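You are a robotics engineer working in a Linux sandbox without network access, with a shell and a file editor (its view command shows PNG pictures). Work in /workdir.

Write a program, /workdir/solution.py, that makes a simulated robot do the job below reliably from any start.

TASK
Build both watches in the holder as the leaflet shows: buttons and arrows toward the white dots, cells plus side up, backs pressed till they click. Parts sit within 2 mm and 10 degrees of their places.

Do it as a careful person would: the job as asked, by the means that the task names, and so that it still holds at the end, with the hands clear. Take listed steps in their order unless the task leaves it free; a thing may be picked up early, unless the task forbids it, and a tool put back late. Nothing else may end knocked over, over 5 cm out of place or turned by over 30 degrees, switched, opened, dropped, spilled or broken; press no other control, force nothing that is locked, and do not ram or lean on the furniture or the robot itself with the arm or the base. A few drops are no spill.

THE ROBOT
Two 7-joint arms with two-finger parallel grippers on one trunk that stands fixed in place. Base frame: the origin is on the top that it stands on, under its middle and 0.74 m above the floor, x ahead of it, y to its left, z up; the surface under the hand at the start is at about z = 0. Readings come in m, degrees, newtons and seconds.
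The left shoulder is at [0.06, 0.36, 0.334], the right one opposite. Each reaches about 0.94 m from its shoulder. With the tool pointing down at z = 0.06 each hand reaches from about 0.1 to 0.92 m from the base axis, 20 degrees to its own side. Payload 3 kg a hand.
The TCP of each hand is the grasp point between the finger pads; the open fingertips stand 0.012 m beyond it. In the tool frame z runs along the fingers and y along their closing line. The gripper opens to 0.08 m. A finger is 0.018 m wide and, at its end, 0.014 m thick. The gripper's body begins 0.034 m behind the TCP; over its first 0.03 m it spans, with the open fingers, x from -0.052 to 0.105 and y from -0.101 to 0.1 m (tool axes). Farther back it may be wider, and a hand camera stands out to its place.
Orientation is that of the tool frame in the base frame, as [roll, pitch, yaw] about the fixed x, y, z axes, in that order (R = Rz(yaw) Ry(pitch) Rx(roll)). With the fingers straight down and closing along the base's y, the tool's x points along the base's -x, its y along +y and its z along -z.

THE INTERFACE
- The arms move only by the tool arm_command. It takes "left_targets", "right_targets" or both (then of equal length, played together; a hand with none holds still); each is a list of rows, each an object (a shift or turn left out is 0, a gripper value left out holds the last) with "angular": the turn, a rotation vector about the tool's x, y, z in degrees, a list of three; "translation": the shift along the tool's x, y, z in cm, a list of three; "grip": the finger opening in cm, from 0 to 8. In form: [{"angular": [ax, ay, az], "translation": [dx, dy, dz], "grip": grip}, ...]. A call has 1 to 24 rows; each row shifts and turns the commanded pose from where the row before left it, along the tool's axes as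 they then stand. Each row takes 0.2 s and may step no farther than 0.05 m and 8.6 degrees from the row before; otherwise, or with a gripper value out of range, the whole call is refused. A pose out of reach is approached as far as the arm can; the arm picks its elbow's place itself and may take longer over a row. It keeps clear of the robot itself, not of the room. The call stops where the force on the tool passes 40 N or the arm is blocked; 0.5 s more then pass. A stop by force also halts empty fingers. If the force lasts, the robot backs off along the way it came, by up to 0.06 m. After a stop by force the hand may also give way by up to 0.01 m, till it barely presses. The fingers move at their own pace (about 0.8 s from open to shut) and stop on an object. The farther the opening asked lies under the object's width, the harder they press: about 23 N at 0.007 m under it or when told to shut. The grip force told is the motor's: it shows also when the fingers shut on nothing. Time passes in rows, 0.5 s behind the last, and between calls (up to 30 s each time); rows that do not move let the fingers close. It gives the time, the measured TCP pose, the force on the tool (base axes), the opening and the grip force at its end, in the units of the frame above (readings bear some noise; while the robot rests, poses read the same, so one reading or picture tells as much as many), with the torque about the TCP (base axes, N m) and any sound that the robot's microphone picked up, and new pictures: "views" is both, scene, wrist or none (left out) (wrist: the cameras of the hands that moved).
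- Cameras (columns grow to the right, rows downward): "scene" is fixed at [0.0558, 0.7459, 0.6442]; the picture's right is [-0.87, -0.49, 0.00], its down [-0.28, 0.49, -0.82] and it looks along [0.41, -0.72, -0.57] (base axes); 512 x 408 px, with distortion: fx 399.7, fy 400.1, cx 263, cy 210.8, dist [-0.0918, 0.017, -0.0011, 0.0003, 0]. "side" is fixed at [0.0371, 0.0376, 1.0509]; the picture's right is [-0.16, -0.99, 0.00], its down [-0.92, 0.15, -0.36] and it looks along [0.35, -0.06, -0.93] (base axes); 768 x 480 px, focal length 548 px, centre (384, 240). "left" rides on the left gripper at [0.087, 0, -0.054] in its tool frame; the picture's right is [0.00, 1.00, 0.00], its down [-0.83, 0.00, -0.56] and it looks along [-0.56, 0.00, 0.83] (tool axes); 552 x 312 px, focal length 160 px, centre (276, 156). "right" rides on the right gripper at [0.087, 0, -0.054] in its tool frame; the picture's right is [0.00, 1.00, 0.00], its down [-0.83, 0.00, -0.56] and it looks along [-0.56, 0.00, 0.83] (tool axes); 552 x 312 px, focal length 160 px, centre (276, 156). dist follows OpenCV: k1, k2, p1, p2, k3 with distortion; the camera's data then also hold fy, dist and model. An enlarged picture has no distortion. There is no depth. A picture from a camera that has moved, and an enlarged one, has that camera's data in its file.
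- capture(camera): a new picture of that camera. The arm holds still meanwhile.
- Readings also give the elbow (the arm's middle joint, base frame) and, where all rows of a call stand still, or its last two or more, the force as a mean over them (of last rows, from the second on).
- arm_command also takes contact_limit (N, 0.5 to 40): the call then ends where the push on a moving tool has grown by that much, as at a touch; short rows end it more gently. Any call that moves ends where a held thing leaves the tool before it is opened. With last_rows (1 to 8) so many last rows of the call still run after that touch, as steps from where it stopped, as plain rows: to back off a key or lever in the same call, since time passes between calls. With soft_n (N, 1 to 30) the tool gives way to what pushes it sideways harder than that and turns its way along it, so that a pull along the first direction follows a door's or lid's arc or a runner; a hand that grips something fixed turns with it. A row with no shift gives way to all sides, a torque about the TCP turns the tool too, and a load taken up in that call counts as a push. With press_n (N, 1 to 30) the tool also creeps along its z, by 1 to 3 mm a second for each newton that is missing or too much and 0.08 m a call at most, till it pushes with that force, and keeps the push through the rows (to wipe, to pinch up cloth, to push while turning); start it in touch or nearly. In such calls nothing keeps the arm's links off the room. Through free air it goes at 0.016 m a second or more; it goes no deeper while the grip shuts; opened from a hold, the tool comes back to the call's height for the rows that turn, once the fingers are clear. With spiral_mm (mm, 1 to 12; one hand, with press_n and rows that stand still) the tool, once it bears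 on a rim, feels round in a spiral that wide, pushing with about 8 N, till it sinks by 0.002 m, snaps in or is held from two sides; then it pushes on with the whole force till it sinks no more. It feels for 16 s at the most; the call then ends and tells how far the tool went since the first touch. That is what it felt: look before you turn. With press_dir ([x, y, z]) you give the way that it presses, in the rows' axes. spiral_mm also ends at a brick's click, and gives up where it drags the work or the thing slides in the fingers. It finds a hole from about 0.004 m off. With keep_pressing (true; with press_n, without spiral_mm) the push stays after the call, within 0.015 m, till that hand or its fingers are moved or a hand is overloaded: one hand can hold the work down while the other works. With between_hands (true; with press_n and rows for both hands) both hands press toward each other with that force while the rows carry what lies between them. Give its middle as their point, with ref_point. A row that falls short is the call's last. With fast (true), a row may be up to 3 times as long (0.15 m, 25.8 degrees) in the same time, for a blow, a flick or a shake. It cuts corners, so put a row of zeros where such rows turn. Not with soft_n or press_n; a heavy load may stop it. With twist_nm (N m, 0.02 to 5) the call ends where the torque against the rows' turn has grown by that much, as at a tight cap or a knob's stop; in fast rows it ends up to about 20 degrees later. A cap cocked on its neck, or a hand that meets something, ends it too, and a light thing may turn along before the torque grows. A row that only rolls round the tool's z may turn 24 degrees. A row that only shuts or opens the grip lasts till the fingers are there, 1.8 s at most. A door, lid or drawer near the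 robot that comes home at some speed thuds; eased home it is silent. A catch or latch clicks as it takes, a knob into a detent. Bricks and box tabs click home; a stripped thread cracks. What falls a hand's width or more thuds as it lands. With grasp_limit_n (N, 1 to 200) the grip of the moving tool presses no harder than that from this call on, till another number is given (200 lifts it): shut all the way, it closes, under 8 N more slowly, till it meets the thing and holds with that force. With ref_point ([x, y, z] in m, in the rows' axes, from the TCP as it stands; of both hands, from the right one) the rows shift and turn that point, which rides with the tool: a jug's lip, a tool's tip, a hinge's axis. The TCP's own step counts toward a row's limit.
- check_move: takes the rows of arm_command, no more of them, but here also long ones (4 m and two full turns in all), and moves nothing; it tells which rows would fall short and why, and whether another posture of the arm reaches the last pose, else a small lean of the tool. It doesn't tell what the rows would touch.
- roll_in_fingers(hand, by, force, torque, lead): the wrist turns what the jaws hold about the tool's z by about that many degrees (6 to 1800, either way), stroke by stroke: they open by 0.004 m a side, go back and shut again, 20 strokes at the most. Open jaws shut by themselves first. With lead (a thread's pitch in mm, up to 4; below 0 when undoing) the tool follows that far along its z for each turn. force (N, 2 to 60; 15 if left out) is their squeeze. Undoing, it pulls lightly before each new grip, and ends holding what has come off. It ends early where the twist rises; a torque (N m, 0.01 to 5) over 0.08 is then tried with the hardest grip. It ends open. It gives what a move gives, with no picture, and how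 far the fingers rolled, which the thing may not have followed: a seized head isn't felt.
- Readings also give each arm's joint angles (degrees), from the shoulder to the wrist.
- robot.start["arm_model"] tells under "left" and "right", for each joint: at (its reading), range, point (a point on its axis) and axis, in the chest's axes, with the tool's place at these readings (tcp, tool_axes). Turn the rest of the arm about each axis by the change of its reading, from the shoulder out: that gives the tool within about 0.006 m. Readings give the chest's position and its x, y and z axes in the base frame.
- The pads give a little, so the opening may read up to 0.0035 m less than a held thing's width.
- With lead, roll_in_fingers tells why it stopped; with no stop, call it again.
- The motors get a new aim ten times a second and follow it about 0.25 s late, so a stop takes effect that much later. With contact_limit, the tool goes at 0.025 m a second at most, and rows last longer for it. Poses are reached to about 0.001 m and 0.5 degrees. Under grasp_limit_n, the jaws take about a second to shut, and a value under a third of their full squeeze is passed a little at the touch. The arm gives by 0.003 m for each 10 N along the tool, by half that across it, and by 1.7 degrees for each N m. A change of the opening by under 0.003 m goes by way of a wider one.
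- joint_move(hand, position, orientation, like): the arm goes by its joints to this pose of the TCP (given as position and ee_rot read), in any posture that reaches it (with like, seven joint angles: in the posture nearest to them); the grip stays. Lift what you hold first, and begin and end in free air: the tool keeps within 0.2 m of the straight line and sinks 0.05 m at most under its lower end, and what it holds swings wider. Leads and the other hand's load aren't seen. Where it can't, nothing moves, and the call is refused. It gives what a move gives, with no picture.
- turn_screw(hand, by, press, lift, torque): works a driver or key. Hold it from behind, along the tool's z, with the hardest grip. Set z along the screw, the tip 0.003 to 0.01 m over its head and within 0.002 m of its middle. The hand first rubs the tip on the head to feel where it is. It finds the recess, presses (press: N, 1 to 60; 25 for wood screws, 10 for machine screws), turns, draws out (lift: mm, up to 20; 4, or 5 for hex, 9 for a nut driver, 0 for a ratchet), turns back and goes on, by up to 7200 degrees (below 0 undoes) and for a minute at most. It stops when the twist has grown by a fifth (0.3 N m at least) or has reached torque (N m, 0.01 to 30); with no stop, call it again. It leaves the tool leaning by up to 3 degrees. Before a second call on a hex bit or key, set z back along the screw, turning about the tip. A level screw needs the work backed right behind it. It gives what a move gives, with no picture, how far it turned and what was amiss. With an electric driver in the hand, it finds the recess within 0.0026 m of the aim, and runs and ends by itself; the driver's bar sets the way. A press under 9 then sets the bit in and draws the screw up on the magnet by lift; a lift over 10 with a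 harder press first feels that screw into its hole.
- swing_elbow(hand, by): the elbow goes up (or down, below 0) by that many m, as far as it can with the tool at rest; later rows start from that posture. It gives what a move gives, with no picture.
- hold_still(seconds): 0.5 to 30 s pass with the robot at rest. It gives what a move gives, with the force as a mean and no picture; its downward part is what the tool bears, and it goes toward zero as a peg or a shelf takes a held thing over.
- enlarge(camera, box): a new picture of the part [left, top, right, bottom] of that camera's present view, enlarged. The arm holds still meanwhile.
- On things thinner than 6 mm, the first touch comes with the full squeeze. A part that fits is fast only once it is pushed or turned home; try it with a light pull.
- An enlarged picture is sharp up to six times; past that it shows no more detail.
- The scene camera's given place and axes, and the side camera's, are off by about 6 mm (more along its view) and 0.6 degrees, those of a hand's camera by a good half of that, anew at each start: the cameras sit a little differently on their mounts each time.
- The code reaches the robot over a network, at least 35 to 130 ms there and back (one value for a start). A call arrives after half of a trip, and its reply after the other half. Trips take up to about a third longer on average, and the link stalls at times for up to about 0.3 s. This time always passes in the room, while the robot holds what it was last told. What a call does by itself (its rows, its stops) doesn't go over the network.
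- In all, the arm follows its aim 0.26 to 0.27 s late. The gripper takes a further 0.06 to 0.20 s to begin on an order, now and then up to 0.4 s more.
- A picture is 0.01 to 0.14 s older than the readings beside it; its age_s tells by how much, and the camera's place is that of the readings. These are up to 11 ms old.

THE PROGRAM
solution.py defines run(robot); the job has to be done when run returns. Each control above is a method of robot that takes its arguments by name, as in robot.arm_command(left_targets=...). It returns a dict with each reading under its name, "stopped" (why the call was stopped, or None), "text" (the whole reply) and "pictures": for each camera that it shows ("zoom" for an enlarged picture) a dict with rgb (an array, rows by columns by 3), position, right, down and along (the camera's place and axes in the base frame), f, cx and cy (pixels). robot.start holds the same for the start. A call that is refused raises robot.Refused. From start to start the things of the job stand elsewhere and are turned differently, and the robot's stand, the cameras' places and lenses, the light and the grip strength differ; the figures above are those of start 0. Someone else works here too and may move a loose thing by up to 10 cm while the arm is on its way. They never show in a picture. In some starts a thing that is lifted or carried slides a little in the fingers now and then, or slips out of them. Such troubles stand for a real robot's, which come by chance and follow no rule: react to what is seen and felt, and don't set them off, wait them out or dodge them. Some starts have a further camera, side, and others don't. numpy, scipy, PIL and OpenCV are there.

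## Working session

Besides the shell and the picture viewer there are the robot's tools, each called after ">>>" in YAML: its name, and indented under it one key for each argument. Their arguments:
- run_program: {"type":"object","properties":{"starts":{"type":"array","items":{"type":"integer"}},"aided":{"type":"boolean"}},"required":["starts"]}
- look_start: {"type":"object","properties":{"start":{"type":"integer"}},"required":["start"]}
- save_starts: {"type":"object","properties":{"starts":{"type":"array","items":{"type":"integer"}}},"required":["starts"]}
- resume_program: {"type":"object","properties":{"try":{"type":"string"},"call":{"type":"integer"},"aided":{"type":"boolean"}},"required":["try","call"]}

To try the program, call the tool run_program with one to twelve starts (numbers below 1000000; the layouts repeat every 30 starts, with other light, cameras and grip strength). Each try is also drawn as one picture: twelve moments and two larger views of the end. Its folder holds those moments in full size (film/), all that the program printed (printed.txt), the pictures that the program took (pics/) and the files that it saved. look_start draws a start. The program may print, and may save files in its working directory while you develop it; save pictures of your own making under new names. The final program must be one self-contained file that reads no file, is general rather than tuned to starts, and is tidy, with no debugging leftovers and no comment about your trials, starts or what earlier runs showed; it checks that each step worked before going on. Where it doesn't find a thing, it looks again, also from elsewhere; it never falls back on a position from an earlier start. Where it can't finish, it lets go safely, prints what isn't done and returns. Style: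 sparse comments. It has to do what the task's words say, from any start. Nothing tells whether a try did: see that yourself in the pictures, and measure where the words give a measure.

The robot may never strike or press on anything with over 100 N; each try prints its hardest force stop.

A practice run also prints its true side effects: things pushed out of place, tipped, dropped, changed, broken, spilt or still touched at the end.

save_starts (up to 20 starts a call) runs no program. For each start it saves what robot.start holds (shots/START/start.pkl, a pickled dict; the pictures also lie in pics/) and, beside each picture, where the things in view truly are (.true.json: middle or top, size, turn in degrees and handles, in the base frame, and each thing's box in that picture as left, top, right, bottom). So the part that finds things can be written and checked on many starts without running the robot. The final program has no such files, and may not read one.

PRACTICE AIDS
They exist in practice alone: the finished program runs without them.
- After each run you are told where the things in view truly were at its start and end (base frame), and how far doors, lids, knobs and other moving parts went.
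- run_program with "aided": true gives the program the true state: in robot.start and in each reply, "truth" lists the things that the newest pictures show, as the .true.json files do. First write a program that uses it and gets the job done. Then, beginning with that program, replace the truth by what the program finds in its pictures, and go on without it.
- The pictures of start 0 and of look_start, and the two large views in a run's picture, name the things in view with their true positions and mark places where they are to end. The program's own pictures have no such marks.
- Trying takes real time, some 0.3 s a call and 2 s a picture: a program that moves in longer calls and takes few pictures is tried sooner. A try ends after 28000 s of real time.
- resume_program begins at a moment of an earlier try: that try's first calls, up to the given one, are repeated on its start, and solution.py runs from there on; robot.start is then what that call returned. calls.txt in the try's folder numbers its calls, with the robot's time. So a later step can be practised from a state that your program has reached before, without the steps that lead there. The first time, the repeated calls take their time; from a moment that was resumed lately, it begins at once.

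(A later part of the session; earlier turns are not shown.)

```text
left True [ 29.9  16.2  28.2 101.9   9.7  74.8  54.2]
      [call 16 enlarge t None stopped: None {'2.67 times; it has an f, cx and cy of its own': ''} ]
      [call 17 enlarge t None stopped: None {'2.67 times; it has an f, cx and cy of its own': ''} ]
      [call 18 enlarge t None stopped: None {'2.67 times; it has an f, cx and cy of its own': ''} ]
      [call 19 enlarge t None stopped: None {'2.67 times; it has an f, cx and cy of its own': ''} ]
      [call 20 capture t None stopped: None {'taken': ''} ]
      [call 21 enlarge t None stopped: None {'6.00 times; it has an f, cx and cy of its own': ''} ]
      [call 22 enlarge t None stopped: None {'6.00 times; it has an f, cx and cy of its own': ''} ]
      [call 23 enlarge t None stopped: None {'6.00 times; it has an f, cx and cy of its own': ''} ]
      [call 24 enlarge t None stopped: None {'6.00 times; it has an f, cx and cy of its own': ''} ]
      [call 25 enlarge t None stopped: None {'6.00 times; it has an f, cx and cy of its own': ''} ]
      [call 26 enlarge t None stopped: None {'6.00 times; it has an f, cx and cy of its own': ''} ]
real 16 s, cpu 2 s, calls 26 pictures 20

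start 27: the program ran to its end; ended at 17 s after 26 calls; force stops 0; side effects: none; picture: runs/012_start27/film.png
truly, at the start (base frame, m): twin case holder middle [0.399, 0.125, 0.013], turned 41.0 degrees; teal watch shell middle [0.418, 0.479, 0.007], turned -155.0 degrees; green display board middle [0.402, -0.04, 0.014], turned -63.0 degrees; white spacer ring middle [0.337, -0.043, 0.015], turned -88.0 degrees; coin cell middle [0.275, -0.044, 0.015], turned -88.0 degrees; orange watch shell middle [0.242, 0.381, 0.011], turned 172.0 degrees; green display board middle [0.405, -0.108, 0.014], turned -108.0 degrees; white spacer ring middle [0.338, -0.111, 0.015], turned -88.0 degrees; coin cell middle [0.277, -0.112, 0.015], turned -48.0 degrees; steel back cover middle [0.385, 0.304, 0.015], turned -88.0 degrees; steel back cover middle [0.289, 0.301, 0.015], turned -88.0 degrees; watch leaflet middle [0.628, 0.097, 0.133], turned -95.0 degrees; movement tray middle [0.337, -0.077, 0.006], turned -88.0 degrees; case tray middle [0.336, 0.338, 0.006], turned -88.0 degrees
truly, at the end (base frame, m): twin case holder middle [0.399, 0.125, 0.013], turned 41.0 degrees; teal watch shell middle [0.418, 0.479, 0.007], turned -155.0 degrees; green display board middle [0.402, -0.04, 0.014], turned -63.0 degrees; white spacer ring middle [0.337, -0.043, 0.015], turned -88.0 degrees; coin cell middle [0.275, -0.044, 0.015], turned -88.0 degrees; orange watch shell middle [0.242, 0.381, 0.011], turned 172.0 degrees; green display board middle [0.405, -0.108, 0.014], turned -108.0 degrees; white spacer ring middle [0.338, -0.111, 0.015], turned -88.0 degrees; coin cell middle [0.277, -0.112, 0.015], turned -48.0 degrees; steel back cover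 middle [0.385, 0.304, 0.015], turned -88.0 degrees; steel back cover middle [0.289, 0.301, 0.015], turned -88.0 degrees; movement tray middle [0.337, -0.077, 0.006], turned -88.0 degrees; watch leaflet middle [0.628, 0.097, 0.133], turned -95.0 degrees
      [call 2 enlarge t None stopped: None {'2.38 times; it has an f, cx and cy of its own': ''} ]
left True True [ 87.34  -0.78 -52.95] [ 0.04 -0.08 -0.1 ] 0.08
      [call 4 enlarge t None stopped: None {'2.38 times; it has an f, cx and cy of its own': ''} ]
right True True [ 82.65  -1.37 -51.55] [ 0.04 -0.07 -0.22] 0.0801
left True [  4.2 -30.6   9.2 149.1   8.7  81.1   8.5]
      [call 6 enlarge t None stopped: None {'2.67 times; it has an f, cx and cy of its own': ''} ]
      [call 7 enlarge t None stopped: None {'2.67 times; it has an f, cx and cy of its own': ''} ]
      [call 8 enlarge t None stopped: None {'2.67 times; it has an f, cx and cy of its own': ''} ]
      [call 9 enlarge t None stopped: None {'2.67 times; it has an f, cx and cy of its own': ''} ]
      [call 10 capture t None stopped: None {'taken': ''} ]
      [call 11 enlarge t None stopped: None {'6.00 times; it has an f, cx and cy of its own': ''} ]
      [call 12 enlarge t None stopped: None {'6.00 times; it has an f, cx and cy of its own': ''} ]
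      [call 13 enlarge t None stopped: None {'6.00 times; it has an f, cx and cy of its own': ''} ]
      [call 14 enlarge t None stopped: None {'6.00 times; it has an f, cx and cy of its own': ''} ]
left True [ 24.7  16.7  34.2 102.4   8.1  74.4  55.8]
      [call 16 enlarge t None stopped: None {'2.67 times; it has an f, cx and cy of its own': ''} ]
      [call 17 enlarge t None stopped: None {'2.67 times; it has an f, cx and cy of its own': ''} ]
      [call 18 enlarge t None stopped: None {'2.67 times; it has an f, cx and cy of its own': ''} ]
      [call 19 enlarge t None stopped: None {'2.67 times; it has an f, cx and cy of its own': ''} ]
      [call 20 capture t None stopped: None {'taken': ''} ]
      [call 21 enlarge t None stopped: None {'6.00 times; it has an f, cx and cy of its own': ''} ]
      [call 22 enlarge t None stopped: None {'6.00 times; it has an f, cx and cy of its own': ''} ]
      [call 23 enlarge t None stopped: None {'6.00 times; it has an f, cx and cy of its own': ''} ]
      [call 24 enlarge t None stopped: None {'6.00 times; it has an f, cx and cy of its own': ''} ]
      [call 25 enlarge t None stopped: None {'6.00 times; it has an f, cx and cy of its own': ''} ]
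      [call 26 enlarge t None stopped: None {'6.00 times; it has an f, cx and cy of its own': ''} ]
real 15 s, cpu 2 s, calls 26 pictures 20
```

```bash
ls /workdir/runs
```

```text
003_start0
004_start3
005_start3
006_start3
007_start3
008_start3
009_start3
010_start3
011_start3
012_start0
012_start1
012_start10
012_start13
012_start14
012_start2
012_start20
012_start22
012_start26
012_start27
012_start7
012_start9
```

```bash
cd /workdir && ls && ls dev dev/src dev/exp runs && cat dev/src/a_vision.py
```

```text
dev
pics
runs
shots
solution.py
start0
view
dev:
base.py
build.py
cal1.py
cal2.py
cal3.py
cal4.py
cal5.py
cal6.py
dv.py
exp
grid.py
layouts.py
lv.py
meas.py
meas2.py
meas3.py
meas4.py
mount3.pkl
reach.py
shim.py
src
survey.py
t1.py
t2.py
t3.py
truth.py
tune.py

dev/exp:
e1.py
e2.py
e3.py
e4.py

dev/src:
a_vision.py
b_hands.py

runs:
003_start0
004_start3
005_start3
006_start3
007_start3
008_start3
009_start3
010_start3
011_start3
012_start0
012_start1
012_start10
012_start13
012_start14
012_start2
012_start20
012_start22
012_start26
012_start27
012_start7
012_start9
"""Builds two watches in the twin holder, guided by the hand cameras."""
import cv2
import numpy as np
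from scipy.ndimage import gaussian_filter1d, map_coordinates
from scipy.optimize import least_squares
from scipy.spatial.transform import Rotation

MM = 0.001
DEG = np.pi / 180
UP = np.array([0.0, 0.0, 1.0])


# ---------------------------------------------------------------- poses

class Pose:
    def __init__(self, p=(0, 0, 0), R=None):
        self.p = np.array(p, float)
        self.R = np.eye(3) if R is None else np.array(R, float)

    def __matmul__(self, other):
        return Pose(self(other.p), self.R @ other.R)

    def __call__(self, points):
        return np.asarray(points) @ self.R.T + self.p

    def inv(self):
        return Pose(-self.R.T @ self.p, self.R.T)

    def shifted(self, by):
        return Pose(self.p + by, self.R)

    def nudged(self, x):
        return Pose(self.p + x[:3], turn(x[3:]) @ self.R)

    @property
    def yaw(self):
        return np.arctan2(self.R[1, 0], self.R[0, 0])

    @property
    def tilt(self):
        return np.arccos(min(1.0, abs(self.R[2, 2])))


def turn(vector):
    return Rotation.from_rotvec(vector).as_matrix()


def rotvec(R):
    return Rotation.from_matrix(R).as_rotvec()


def level(p, yaw=0.0):
    return Pose(p, turn(UP * yaw))


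def wrap(angle):
    return (angle + np.pi) % (2 * np.pi) - np.pi


def norm(v):
    return np.linalg.norm(v, axis=-1)


def unit(v):
    return v / (norm(v)[..., None] + 1e-12)


def heading(angle):
    return np.stack([np.cos(angle), np.sin(angle), 0 * angle], -1)


# ---------------------------------------------------------------- part models (mm, z up from the foot)

def circle(r, z, x=0.0, tag=0):
    a = np.linspace(0, 2 * np.pi, max(16, int(4 * r)), endpoint=False)
    return edge_rows(r * heading(a) + [x, 0, z], heading(a + np.pi / 2), 0, tag)


def line(a, b, radius=0.0, tag=0):
    """A straight edge; with a radius, a rounded one that shows as an outline."""
    a, b = np.array(a, float), np.array(b, float)
    n = max(2, int(norm(b - a) / 1.2))
    points = a + (np.arange(n)[:, None] + 0.5) / n * (b - a)
    return np.vstack([edge_rows(points, unit(b - a) + 0 * points, r, tag) for r in {radius, -radius}])


def polygon(corners, z, tag=0):
    return np.vstack([line((*a, z), (*b, z), tag=tag) for a, b in zip(corners, corners[1:] + corners[:1])])


def edge_rows(points, tangents, radius, tag):
    return np.c_[points * MM, tangents, np.full(len(points), radius * MM), np.full(len(points), tag)]


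def in_profile(P, heights, outer, inner=None):
    r, z = np.hypot(P[..., 0], P[..., 1]), P[..., 2]
    inside = (z > heights[0] + 0.08) & (z < heights[-1] - 0.08) & (r < np.interp(z, heights, outer) - 0.08)
    return inside if inner is None else inside & (r > np.interp(z, heights, inner) + 0.08)


def in_box(P, middle, half, rounding=0.1):
    return norm(np.maximum(abs(P - middle) - half, 0)) < rounding - 0.03


class Model:
    def __init__(self, edges, solid, radius=0.0, height=0.0):
        rows = np.vstack(edges)
        self.points, self.tangents, self.rounding, self.tags = rows[:, :3], rows[:, 3:6], rows[:, 6], rows[:, 7]
        self.solid = lambda P: solid(P / MM)
        self.radius, self.height = radius * MM, height * MM


def shell_model():
    a = np.linspace(0, 2 * np.pi, 12, endpoint=False)
    button_face = edge_rows(np.c_[25.6 + 0 * a, 2 * np.cos(a), 9 + 2 * np.sin(a)], np.c_[0 * a, -np.sin(a), np.cos(a)], 0, 1)
    edges = [circle(23, 14), circle(20.17, 14), button_face, line((22.8, 0, 9), (25.3, 0, 9), 2.6, 1),
             line((16.5, -7.5, 4.5), (16.5, 7.5, 4.5), tag=1)]
    for side in (-1, 1):
        edges.append(line((-9.7, 26 * side, 6.5), (9.7, 26 * side, 6.5), 0.8, 1))
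        for x in (-12, -11, 11, 12):
            edges += [line((x, 21 * side, z), (x, 27.2 * side, z), 1, 1) for z in (4.5, 8.5)]
            edges.append(line((x, 27.2 * side, 4.5), (x, 27.2 * side, 8.5), 1, 1))

    def solid(P):
        return (in_profile(P, [0, 2, 2.01, 8, 14], [23] * 5, [-1, -1, 19, 19, 20.17])
                | in_box(abs(P), (11.5, 23.6, 6.5), (0.5, 3.6, 2), 0.95) & (P[..., 2] > 0))
    return Model(edges, solid, 23, 14)


def board_model():
    outline = [tuple(p[:2]) for p in 18.5 * heading(np.linspace(29.5, 330.5, 19) * DEG)]
    edges = [circle(6.04, 4), circle(2.5, 4), polygon([(12.7, 0), (7.5, 3.55), (7.5, -3.55)], 4, 1)]
    for x0, x1, y0, y1 in ((4, 8, 7.5, 11.5), (-11, -6, 7, 11), (-11, -7, -11, -6), (2, 8, -11, -8)):
        for d in (-0.08, 0.27):
            corners = [(x0 + d, y0 + d), (x1 - d, y0 + d), (x1 - d, y1 - d), (x0 + d, y1 - d)]
            edges.append(polygon(corners, 4, 1))
    edges.append(polygon(outline, 3.85))
    return Model(edges, lambda P: in_profile(P, [0, 3.9], [18.1, 18.1]) & (P[..., 0] < 16), 18.5, 4)


def holder_model():
    edges = []
    for x in (-45, 45):
        edges += [circle(21, 18, x), circle(3.05, 18, x + 32)]

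    def solid(P):
        from_peg = np.hypot(abs(abs(P[..., 0]) - 45) - 18.5, abs(P[..., 1]) - 21)
        return (from_peg < 4.3) & (P[..., 2] < 26)
    return Model(edges, solid, 0, 8)


SHELL, BOARD, HOLDER = shell_model(), board_model(), holder_model()
RING = Model([circle(18.5, 4.1), circle(17.6, 5), circle(13.5, 5), circle(12.7, 4.1), circle(18.5, 0.3), circle(12.7, 0.3)],
             lambda P: in_profile(P, [0, 4.1, 5], [18.5, 18.5, 17.6], [12.7, 12.7, 13.5]), 18.5, 5)
CELL = Model([circle(12.25, 4.3), circle(11.5, 5), circle(12.25, 0.5)],
             lambda P: in_profile(P, [0, 4.3, 5], [12.25, 12.25, 11.5]), 12.25, 5)
BACK = Model([circle(22, 4), circle(22, 1.3), circle(7, 5.3)],
             lambda P: in_profile(P, [1.3, 4, 5.2], [22, 22, 7]), 22, 6)


# ---------------------------------------------------------------- pictures

class Shot:
    """A picture with its camera's pose (x right, y down, z along the view) and what may hide things in it."""

    def __init__(self, picture, camera, screens=()):
        self.rgb = picture['rgb'].astype(np.float32)
        self.f, self.centre = picture['f'], np.array([picture['cx'], picture['cy']]) - 0.5
        self.camera, self.screens = camera, list(screens)
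        self.size = np.array(self.rgb.shape[1::-1])

    def project(self, P):
        d = (P - self.camera.p) @ self.camera.R
        return self.centre + self.f * d[..., :2] / np.maximum(d[..., 2:], 1e-3)

    def shows(self, uv, margin=3):
        return ((uv > margin) & (uv < self.size - 1 - margin)).all(-1)

    def sample(self, uv):
        uv = np.float32(uv)
        flat = uv.reshape(len(uv), -1, 2)
        found = cv2.remap(self.rgb, flat, None, cv2.INTER_LINEAR, borderMode=cv2.BORDER_REPLICATE)
        return found.reshape(*uv.shape[:-1], 3)

    def scale(self, P):
        return self.f / ((P - self.camera.p) @ self.camera.R[:, 2])

    def clear(self, P, screens=()):
        """Which points have a free line of sight."""
        reach = np.r_[0, 0.2, 0.4, 0.7, np.arange(1, 8, 0.5), np.arange(8, 90, 1.5)] * MM
        rays = P[:, None] + reach[:, None] * unit(self.camera.p - P)[:, None]
        free = self.shows(self.project(P))
        for solid, pose in [*screens, *self.screens]:
            free &= ~solid(pose.inv()(rays)).any(1)
        return free

    def edges(self, model, pose):
        """The model's visible edge points in its own frame, their normals in the picture, and their tags."""
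        eye = pose.inv()(self.camera.p)
        points = model.points + model.rounding[:, None] * unit(np.cross(model.tangents, eye - model.points))
        seen = self.clear(pose(points), [(model.solid, pose)])
        points = points[seen]
        along = unit(self.project(pose(points + 0.1 * MM * model.tangents[seen])) - self.project(pose(points)))
        return points, along[:, ::-1] * [1, -1], model.tags[seen]

    def match(self, uv, normals, width):
        """For each point, the offset along its normal to the likeliest edge, and that edge's contrast."""
        s = np.arange(-2 * width - 4, 2 * width + 4.1) / 2
        line_ = uv[:, None] + s[:, None] * normals[:, None]
        aside = normals[:, None, ::-1] * [1, -1]
        profile = sum(self.sample(line_ + k * aside) for k in (-2, -1, 0, 1, 2)) / 5
        g = 2 * norm(gaussian_filter1d(profile, 1.4, axis=1, order=1))
        mid = g[:, 1:-1]
        peak = (mid >= g[:, :-2]) & (mid > g[:, 2:]) & (abs(s[1:-1]) <= width)
        merit = peak * np.sqrt(np.minimum(mid, 30)) * np.exp(-(s[1:-1] / width) ** 2)
        k, i = merit.argmax(1) + 1, np.arange(len(uv))
        a, b, c = g[i, k - 1], g[i, k], g[i, k + 1]
        return s[k] + np.clip((a - c) / (a - 2 * b + c - 1e-9), -1, 1) / 4, b * (merit.max(1) > 0)

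    def edge_maps(self, blur):
        """How edge-like each pixel is, for each of twelve directions of the normal."""
        smooth = cv2.GaussianBlur(self.rgb, (0, 0), blur)
        gy, gx = np.gradient(smooth, axis=(0, 1))
        xx, xy, yy = (gx * gx).sum(2), (gx * gy).sum(2), (gy * gy).sum(2)
        g = np.array([np.sqrt(np.maximum(c * c * xx + 2 * c * s * xy + s * s * yy, 0))
                      for c, s, _ in np.float32(heading(np.arange(12) * np.pi / 12))]) * blur
        g = g / (g + 4)
        return g - np.roll(g, 6, 0)


def edge_score(shot, maps, P, normals):
    uv = np.rint(shot.project(P)).astype(int)
    inside = shot.shows(uv, 0)
    uv = np.clip(uv, 0, shot.size - 1)
    k = np.rint(np.arctan2(normals[..., 1], normals[..., 0]) * 12 / np.pi).astype(int) % 12
    return (maps[k, uv[..., 1], uv[..., 0]] * inside).mean(-1)


def slide(shot, model, pose, span, round_only=False):
    """The level shift within span that best lays the model's edges on the picture's."""
    for reach, step in ((span, 0.5 * MM), (0.75 * MM, 0.15 * MM)):
        points, normals, tags = shot.edges(model, pose)
        keep = (tags == 0) | (not round_only)
        if keep.sum() < 10:
            break
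        maps = shot.edge_maps(max(1.0, 0.6 * step * shot.scale(pose.p)))
        g = np.arange(-reach, reach + step / 2, step)
        shifts = np.stack(np.meshgrid(g, g, [0]), -1).reshape(-1, 3)
        score = edge_score(shot, maps, pose(points[keep]) + shifts[:, None], normals[keep])
        pose = pose.shifted(shifts[score.argmax()])
    return pose


def spin(shot, model, pose):
    """The turn about the part's own axis that best explains the picture."""
    maps = shot.edge_maps(max(1.0, 0.3 * MM * shot.scale(pose.p)))
    marks = Model([np.c_[model.points, model.tangents, model.rounding, model.tags][model.tags > 0]], None)
    marks.solid = model.solid

    def score(angle):
        turned = pose @ level((0, 0, 0), angle)
        points, normals, _ = shot.edges(marks, turned)
        return (edge_score(shot, maps, turned(points), normals) - 0.1) * len(points) if len(points) else 0
    return pose @ level((0, 0, 0), max(np.arange(0, 360, 2) * DEG, key=score))


def fit(shots, model, pose, slack, widths=(0.6, 0.4, 0.25, 0.25)):
    """Refines a pose on the edges; slack is its prior spread (3 shifts, 3 turns). Also gives the share of edges met."""
    start, x, slack = pose, np.zeros(6), np.array(slack)
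    for width in widths:
        found = []
        for shot in shots:
            points, normals, _ = shot.edges(model, pose)
            if len(points):
                uv, scale = shot.project(pose(points)), shot.scale(pose.p)
                offset, contrast = shot.match(uv, normals, max(2, round(width * MM * scale)))
                found.append((shot, points, normals, uv + offset[:, None] * normals, contrast, scale))
        if sum(len(f[1]) for f in found) < 20:
            return start, 0.0

        def misses(x):
            moved = start.nudged(x * slack)
            return np.concatenate([((s.project(moved(P)) - uv) * n).sum(1) for s, P, n, uv, _, _ in found])
        contrast = np.concatenate([f[4] for f in found])
        weight = np.minimum(contrast / 8, 1)
        for _ in range(4):
            miss = misses(x)
            J = np.stack([(misses(x + 1e-3 * e) - miss) / 1e-3 for e in np.eye(6)], 1)
            w = weight / (1 + (miss / (2.5 * width)) ** 2) / 4
            x = x - np.linalg.solve(J.T @ (w[:, None] * J) + np.eye(6), J.T @ (w * miss) + x)
        pose = start.nudged(x * slack)
    return pose, float(np.mean((abs(misses(x)) < 1.2) & (contrast > 2)))
```

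```bash
cd /workdir && cat dev/src/b_hands.py && cat dev/shim.py && cat dev/build.py
```

```text
# ---------------------------------------------------------------- hands

TIP = 12 * MM  # fingertips beyond the TCP
OPEN = 0.08
CAMERA = Pose((0.0866, 0, -0.0535), turn((0, -34.23 * DEG, 0)) @ turn(UP * 90 * DEG))


class Trouble(Exception):
    """A step did not work out."""


def down(p, yaw, lean=0.0):
    """The tool pointing down; at yaw 0 its camera is on the robot's side and looks ahead."""
    return Pose(p, turn(UP * yaw) @ turn((0, lean + np.pi, 0)))


def finger_solid(width):
    def solid(P):
        x, y, z = np.moveaxis(P / MM, -1, 0)
        y = abs(y) - width / MM / 2
        return (abs(x) < 10) & (z < 12.5) & (y > np.where(z > -7, -0.7, 7)) & (y < 16 - 0.45 * np.minimum(z + 4, 0))
    return solid


def pad_seams(width):
    """Where the dark pads meet the bright fingers."""
    front, top = width / MM / 2 + 9.87, width / MM / 2 + 8.48
    return Model([line(a, b) for s in (-1, 1)
                  for a, b in (((8.7, s * front, -4.8), (8.7, s * front, 8.8)), ((7, s * top, -5.8), (-7, s * top, -5.8)))],
                 lambda P: np.zeros(P.shape[:-1], bool))


class Hand:
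    def __init__(self, robot, name):
        self.robot, self.name, self.side = robot, name, 1 if name == 'left' else -1
        self.shoulder = np.array(robot.start['arm_model'][name]['point'][0]) * [1, 1, 0]
        self.lens = robot.start['pictures'][name]
        self.mount, self.load = CAMERA, None
        self.read(robot.start)
        self.aim = self.pose

    def read(self, reply):
        turned = Rotation.from_euler('xyz', reply[f'{self.name}_ee_rot'], degrees=True)
        self.pose = Pose(reply[f'{self.name}_position'], turned.as_matrix())
        self.width, self.joints = reply[f'{self.name}_width'], np.array(reply[f'{self.name}_joint angles'])
        self.force = np.array(reply.get(f'{self.name}_mean force', reply[f'{self.name}_force']))
        self.reply = reply

    def rows(self, poses, step, swing=8 * DEG):
        rows, at = [], self.aim
        for pose in poses:
            shift, angle = pose.p - at.p, rotvec(at.R.T @ pose.R)
            n = int(max(norm(shift) / step, norm(angle) / swing)) + 1
            rows += [{'translation': (shift @ at.R @ turn(angle * i / n) * 100 / n).tolist(),
                      'angular': (angle / n / DEG).tolist()} for i in range(n)]
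            at = pose
        return rows

    def command(self, rows, **options):
        self.read(self.robot.arm_command(**{f'{self.name}_targets': rows}, **options))
        return not self.reply['stopped']

    def move(self, *poses, step=0.04, rest=0, grip=None, **options):
        """Goes through the poses; tells whether it got to the last."""
        rows = self.rows(poses, step) + [{'translation': [0, 0, 0]}] * rest
        if grip is not None:
            rows[0] = {**rows[0], 'grip': grip * 100}
        done = all(self.command(rows[i:i + 24], **options) for i in range(0, len(rows), 24))
        done = done and norm(self.pose.p - poses[-1].p) < 5 * MM and norm(rotvec(self.pose.R.T @ poses[-1].R)) < 3 * DEG
        self.aim = poses[-1] if done else self.pose
        return done

    def grip(self, width, **options):
        self.command([{'grip': width * 100}, {'grip': width * 100}], **options)

    def rest(self, seconds=0.5):
        self.read(self.robot.hold_still(seconds=seconds))

    def snap(self, points):
        """An enlarged picture that shows these points."""
        wide = Shot(self.lens, self.pose @ self.mount)
        uv = wide.project(points)
        half = wide.size * np.clip((np.ptp(uv, axis=0) / wide.size).max(), 1 / 6, 1) / 2
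        middle = np.clip((uv.max(0) + uv.min(0)) / 2, half, wide.size - half)
        return self.enlarge(np.rint(np.r_[middle - half, middle + half]).astype(int).tolist())

    def enlarge(self, box):
        picture = self.robot.enlarge(camera=self.name, box=box)['pictures']['zoom']
        axes = Rotation.from_matrix(np.c_[picture['right'], picture['down'], picture['along']]).as_matrix()
        self.pose = Pose(self.pose.p, axes @ CAMERA.R.T)
        return Shot(picture, self.pose @ self.mount, [(finger_solid(self.width), self.pose)])

    def look(self, model, pose, margin=4 * MM):
        rim = (model.radius + margin) * heading(np.arange(16) * np.pi / 8)
        return self.snap(pose(np.r_[rim, rim + UP * model.height]))

    def calibrate(self):
        """Finds how the camera sits on the hand from the open fingers in its picture."""
        seams = pad_seams(self.width)
        shot = self.snap(self.pose(np.r_[seams.points * 1.2, seams.points]))
        shot.screens, shot.rgb = [], 60 * np.log(shot.rgb + 10)
        g = np.arange(-10, 10.1, 0.8) * MM
        shifts = np.stack(np.meshgrid(g, g, g), -1).reshape(-1, 1, 3)
        outward = np.sign(seams.points) * [0, 0.8 * MM, 0]
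        inner, outer = (shot.sample(shot.project(self.pose(seams.points + k * outward + shifts))).mean(-1) for k in (-1, 1))
        guess = self.pose @ Pose(shifts[np.minimum(outer - inner, 40).mean(1).argmax(), 0])
        seen, share = fit([shot], seams, guess, [2 * MM] * 3 + [0.4 * DEG] * 3, (1.0, 0.6, 0.4, 0.4))
        if share > 0.7:
            self.mount = seen.inv() @ shot.camera
        return share > 0.7
# ---- debug shim
import pickle as _pk, sys as _sys, time as _time
np.set_printoptions(precision=2, suppress=True, linewidth=200)
LOG = []
TRUTH = {}
def show(p): return f'{p.p*1000} yaw {p.yaw/DEG:.1f} tilt {p.R[:2,2]/DEG}'
_snap = Hand.enlarge
def _logged_snap(self, points):
    shot = _snap(self, points)
    f = _sys._getframe(1); names = []
    while f and len(names) < 4:
        if f.f_code.co_name not in ('snap', 'look'): names.append(f.f_code.co_name)
        f = f.f_back
    shot.index = len(LOG)
    LOG.append(dict(hand=self.name, jpg=cv2.imencode('.png', np.uint8(shot.rgb)[..., ::-1])[1], f=shot.f, centre=shot.centre, tool=(self.pose.p, self.pose.R),
                    mount=(self.mount.p, self.mount.R), width=self.width, by=names, t=self.reply.get('t'), truth=self.robot.last.get('truth'), fits=[]))
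    return shot
Hand.enlarge = _logged_snap
_fit = fit
def fit(shots, model, pose, slack, *a, **k):
    out, share = _fit(shots, model, pose, slack, *a, **k)
    name = [n for n, v in globals().items() if v is model and n.isupper()]
    for s in shots:
        if hasattr(s, 'index'): LOG[s.index]['fits'].append((name[0] if name else None, (pose.p, pose.R), (out.p, out.R), share))
    return out, share
class _Spy:
    def __init__(self, robot):
        self._r = robot; self.last = {}; self.n = 0; self.start = dict(robot.start)
        if 'left' not in self.start['pictures']:
            self.start['pictures'] = {n: dict(rgb=np.zeros((312, 552, 3)), f=160.5, cx=276., cy=156.) for n in ('left', 'right')}
        self.start.setdefault('arm_model', {n: dict(point=[[.06, .36 * k, 0]]) for n, k in (('left', 1), ('right', -1))})
    def __getattr__(self, k):
        a = getattr(self._r, k)
        if not callable(a) or k == 'Refused': return a
        def call(**kw):
            r = a(**kw); self.last = r; self.n += 1
            extra = {q: v for q, v in r.items() if not q.startswith(('left', 'right', 'chest')) and q not in ('t', 'text', 'stopped', 'pictures', 'truth')}
            if r.get('stopped') or extra: print('      [call', self.n, k, 't', r.get('t'), 'stopped:', r.get('stopped'), extra, ']')
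            return r
        return call
_run = run
def run(robot):
    t0 = _time.time(); spy = _Spy(robot)
    try: _run(spy)
    finally:
        _pk.dump(LOG, open('log.pkl', 'wb'))
        print('real', round(_time.time() - t0), 's, cpu', round(_time.process_time()), 's, calls', spy.n, 'pictures', len(LOG))
"""python dev/build.py [final | exp/NAME.py]"""
import sys,glob
arg=sys.argv[1] if len(sys.argv)>1 else ''
src=''.join(open(f).read() for f in sorted(glob.glob('/workdir/dev/src/*.py')))
if arg!='final':
    if arg: src+='\n\n'+open('/workdir/dev/'+arg).read()
    src+='\n\n'+open('/workdir/dev/shim.py').read()
open('/workdir/solution.py','w').write(src)
compile(src,'solution.py','exec')
print('built',len(src.splitlines()),'lines')
```

```bash
cd /workdir && cat dev/exp/e2.py && cat dev/exp/e3.py && cat dev/exp/e4.py && cat dev/lv.py
```

```text
def true(robot, name):
    T = [t for t in robot.capture(camera='side')['truth'] if name in t['name']]
    return [level((*t['centre'][:2], t['foot_top_z'][0]), t['yaw'] * DEG) for t in T]

def settle(h, T, tol=0.5 * MM):
    for _ in range(4):
        if norm((h.pose.p - T.p)[:2]) < tol and abs(h.pose.p - T.p)[2] < tol: break
        h.move(T.shifted(UP * .004), T, rest=2)
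    print('   settled', (h.pose.p - T.p) * 1000, h.force)

def locate(h, M, guess, span=.005, screens=(), turning=False, slack=None):
    s = h.look(M, guess, span + .003); s.screens += screens
    q = slide(s, M, guess, span, turning)
    if turning: q = slide(s, M, spin(s, M, q), .001)
    q, sh = fit([s], M, q, slack or [.001] * 3 + [2 * DEG] * 3)
    return q, sh

def hover(h, p, yaw, grip=None):
    h.move(down([*h.pose.p[:2], max(h.pose.p[2], .085)], h.yaw), grip=grip)
    n = 6; a = h.aim.p
    h.move(*[down(a + (np.r_[p[:2], max(p[2], .085)] - a) * k / n, h.yaw + (yaw - h.yaw) * k / n) for k in range(1, n + 1)], down(p, yaw), rest=3); h.yaw = yaw

def pick(h, M, guess, yaw, tipz):
    hover(h, guess.p + UP * (M.height + TIP + .035), yaw, 2 * M.radius + .012)
    q, sh = locate(h, M, guess); print('seen', show(q), sh)
    G = down(q.p + UP * (tipz + TIP), yaw)
    h.move(G.shifted(UP * .008)); h.move(G, contact_limit=4, rest=2); settle(h, G)
    q2, sh = locate(h, M, q, .001); print('low ', show(q2), sh, 'in tool', h.pose.inv()(q2.p) * 1000)
    h.grip(0); print('   width', h.width, h.reply[h.name + '_grasp_force'], h.force)
    held = h.pose.inv() @ q2
    h.move(h.aim.shifted(UP * .05), step=.02, rest=3); print('   width', h.width)
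    q3, sh = locate(h, M, h.pose @ held, .002); held = h.pose.inv() @ q3; print('held', held.p * 1000, show(q3), sh)
    return held

def place(h, M, held, target, yaw, z, look):
    hover(h, target.p * [1, 1, 0] + UP * .095, yaw)
    q3, sh = locate(h, M, h.pose @ held, .002); held = h.pose.inv() @ q3; print('held', held.p * 1000, show(q3), sh)
    target = look([(M.solid, q3)])
    goal = level(target.p + UP * z, target.yaw if M.tags.any() else q3.yaw)
    T = level((0, 0, 0), wrap(goal.yaw - q3.yaw)) @ down((0, 0, 0), yaw)
    T = T.shifted(goal.p - T(held.p))
    h.move(T.shifted(UP * .012), rest=1); h.move(T, contact_limit=4, rest=2); settle(h, T)
    print('   tips over target', (h.pose.p[2] - TIP - target.p[2]) * 1000, 'width', h.width)
    h.look(SHELL, target)
    h.grip(2 * M.radius + .007); h.look(SHELL, target)
    h.move(h.aim.shifted(UP * .045), step=.02, rest=3)
    return goal

def run(robot):
    hands = L, R = [Hand(robot, n) for n in ('left', 'right')]
    for h in hands:
        h.move(down([*h.pose.p[:2], 0.33], 0), down([0.355, 0.566 * h.side, 0.33], 0), grip=OPEN, rest=3)
        print(h.name, h.calibrate(), h.mount.p * 1000, rotvec(CAMERA.R.T @ h.mount.R) / DEG, h.width); h.yaw = 0
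    H, S = true(robot, 'holder')[0], true(robot, 'orange')[0]
    B, G, C, K = [max(true(robot, n), key=lambda p: p.p[1] + p.p[0] * .1) for n in ('board', 'ring', 'cell', 'cover')]
    h = L; h.move(down([.38, .36, .3], 0))
    def pad(screens):
        P = H @ Pose((.045, 0, .018))
        s = h.snap(P(np.r_[.026 * heading(np.arange(16) * np.pi / 8), [[.04, 0, 0]]])); s.screens += screens
        q = slide(s, HOLDER, H, .004); q, sh = fit([s], HOLDER, q, [.001] * 3 + [.3 * DEG] * 2 + [1.5 * DEG]); print('holder', show(q), sh)
        return q @ Pose((.045, 0, .018))
    d = wrap(H.yaw - S.yaw); y0 = S.yaw - 180 * DEG - d * 0 + 20 * DEG
    held = pick(h, SHELL, S, y0, .0105)
    seat = place(h, SHELL, held, H @ Pose((.045, 0, .018)), y0 + d, .0005, pad)
    seat, sh = locate(h, SHELL, seat, .002); print('SHELL', show(seat), sh)
    def shell(screens):
        q, sh = locate(h, SHELL, seat, .002, screens, slack=[.001] * 3 + [.3 * DEG] * 3); print('shell', show(q), sh); return q
    for M, P, tipz, z in ((BOARD, B, .001, .002), (RING, G, .0015, .006), (CELL, C, .0015, .006), (BACK, K, .0019, .0127)):
        d = wrap(H.yaw - P.yaw) if M is BOARD else 0
        held = pick(h, M, P, -d / 2, tipz)
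        goal = place(h, M, held, seat, d / 2, .0147 - (held.p[2] - TIP) if M is not BACK else .0133, shell)
        q, sh = locate(h, M, seat @ Pose((0, 0, z)), .002, [(SHELL.solid, seat)]); print('PLACED', show(seat.inv() @ q), sh)
    h.grip(0)
    T = down(seat.p + UP * (.0187 + TIP + .003), h.yaw); h.move(T, rest=2)
    print(h.move(T.shifted(-UP * .008), contact_limit=3), h.pose.p, h.force)
    for k in range(14):
        h.command([{'translation': [0, 0, .1]}, {'translation': [0, 0, 0]}, {'translation': [0, 0, 0]}, {'translation': [0, 0, 0]}]); print(h.pose.p * 1000, h.force, h.reply['text'][-150:] if k == 0 else '', [k for k in h.reply if 'sound' in k])
        if h.force[2] > 33 or any('sound' in k and h.reply[k] for k in h.reply): print(h.reply['text']); break
    h.aim = h.pose; h.move(h.aim.shifted(UP * .05), rest=3, grip=.05)
    q, sh = locate(h, BACK, seat @ Pose((0, 0, .0127)), .002, [(SHELL.solid, seat)]); print('PRESSED', show(seat.inv() @ q), sh)
def run(robot):
    h = Hand(robot, 'left'); print(h.pose.p, h.force, [k for k in robot.start])
    z = {'translation': [0, 0, 0]}
    for f in (6, 9, 12, 15):
        h.command([z] * 6, press_n=f); print(f, h.pose.p * 1000, h.force, h.reply['left_force'], h.reply['text'][:200].split('left_position')[0], '|', h.reply['text'].split('chest axes')[1][70:])
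    h.aim = h.pose; h.move(h.aim.shifted(UP * .05), rest=3, grip=.05)
TILES = [[u, v, u + 207, v + 117] for u in (71, 274) for v in (0, 113)]
def run(robot):
    hands = L, R = [Hand(robot, n) for n in ('left', 'right')]
    for h in hands:
        ok = h.move(down([*h.pose.p[:2], 0.33], 0), down([0.355, 0.566 * h.side, 0.33], 0), grip=OPEN, rest=3)
        print(h.name, ok, h.calibrate(), h.mount.p * 1000, rotvec(CAMERA.R.T @ h.mount.R) / DEG, h.width)
    h = R if int(L.mount.p[0] * 1e5) % 2 else L
    for y in (-0.15, 0.27)[::-h.side]:
        print(h.name, h.move(down([0.35, y, 0.31], 0, 20 * DEG), rest=3), h.joints)
        for b in TILES: h.enlarge(b)
        for t in robot.capture(camera=h.name)['truth']:
            if abs(t['centre'][1] - y) < .21 and t['name'].split()[-1] in ('shell', 'board', 'ring', 'cell', 'cover'):
                h.look(SHELL, Pose(t['centre']), .01); LOG[-1]['thing'] = t
"""python dev/lv.py RUN cols scale idx...  : overlays of logged pictures"""
exec(''.join(open(f).read() for f in sorted(__import__('glob').glob('/workdir/dev/src/*.py'))))
import sys,pickle,glob
np.set_printoptions(precision=2, suppress=True, linewidth=170)
def show(p): return f'{p.p*1000} yaw {p.yaw/DEG:.2f} tilt {p.R[:2,2]/DEG}'
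def loadlog(run): return pickle.load(open(glob.glob(f'/workdir/runs/{run}*/log.pkl')[0],'rb'))
def shot_of(l):
    rgb=cv2.imdecode(l['jpg'],1)[...,::-1]; T=Pose(*l['tool'])
    return Shot(dict(rgb=rgb,f=l['f'],cx=l['centre'][0]+.5,cy=l['centre'][1]+.5),T@Pose(*l['mount']),[(finger_solid(l['width']),T)])
def overlay(shot,items,k=2,text=''):
    im=cv2.resize(shot.rgb,None,fx=k,fy=k,interpolation=cv2.INTER_CUBIC if k>=1 else cv2.INTER_AREA).clip(0,255).astype(np.uint8)
    for model,pose in items:
        P,n,t=shot.edges(model,pose)
        for q in shot.project(pose(P)): cv2.circle(im,tuple(np.rint(((q+.5)*k-.5)*16).astype(int)),12,(255,0,255),-1,cv2.LINE_AA,4)
    cv2.putText(im,text,(4,16),0,.5,(255,255,0),1,cv2.LINE_AA)
    return im
def save(ims,n,fn='/workdir/view/a.png'):
    ims=[np.uint8(np.clip(i,0,255)) for i in ims]
    while len(ims)%n: ims.append(np.zeros_like(ims[0]))
    cv2.imwrite(fn,np.vstack([np.hstack(ims[i:i+n]) for i in range(0,len(ims),n)])[...,::-1])
if __name__=='__main__' and len(sys.argv)>3:
    L=loadlog(sys.argv[1]); idx=[]
    for a in sys.argv[4:]: idx+=list(range(int(a.split('-')[0]),int(a.split('-')[-1])+1))
    ims=[]
    for i in idx:
        if i>=len(L): break
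        l=L[i]; last={f[0]:f for f in l['fits'] if f[0]}
        ims.append(overlay(shot_of(l),[(globals()[f[0]],Pose(*f[2])) for f in last.values()],float(sys.argv[3]),f"{i} {l['hand'][0]} t{l['t']} {[b for b in l['by'] if b not in('look',)][:2]} "+' '.join(f'{f[3]:.2f}' for f in last.values())))
    save(ims,int(sys.argv[2]))
```

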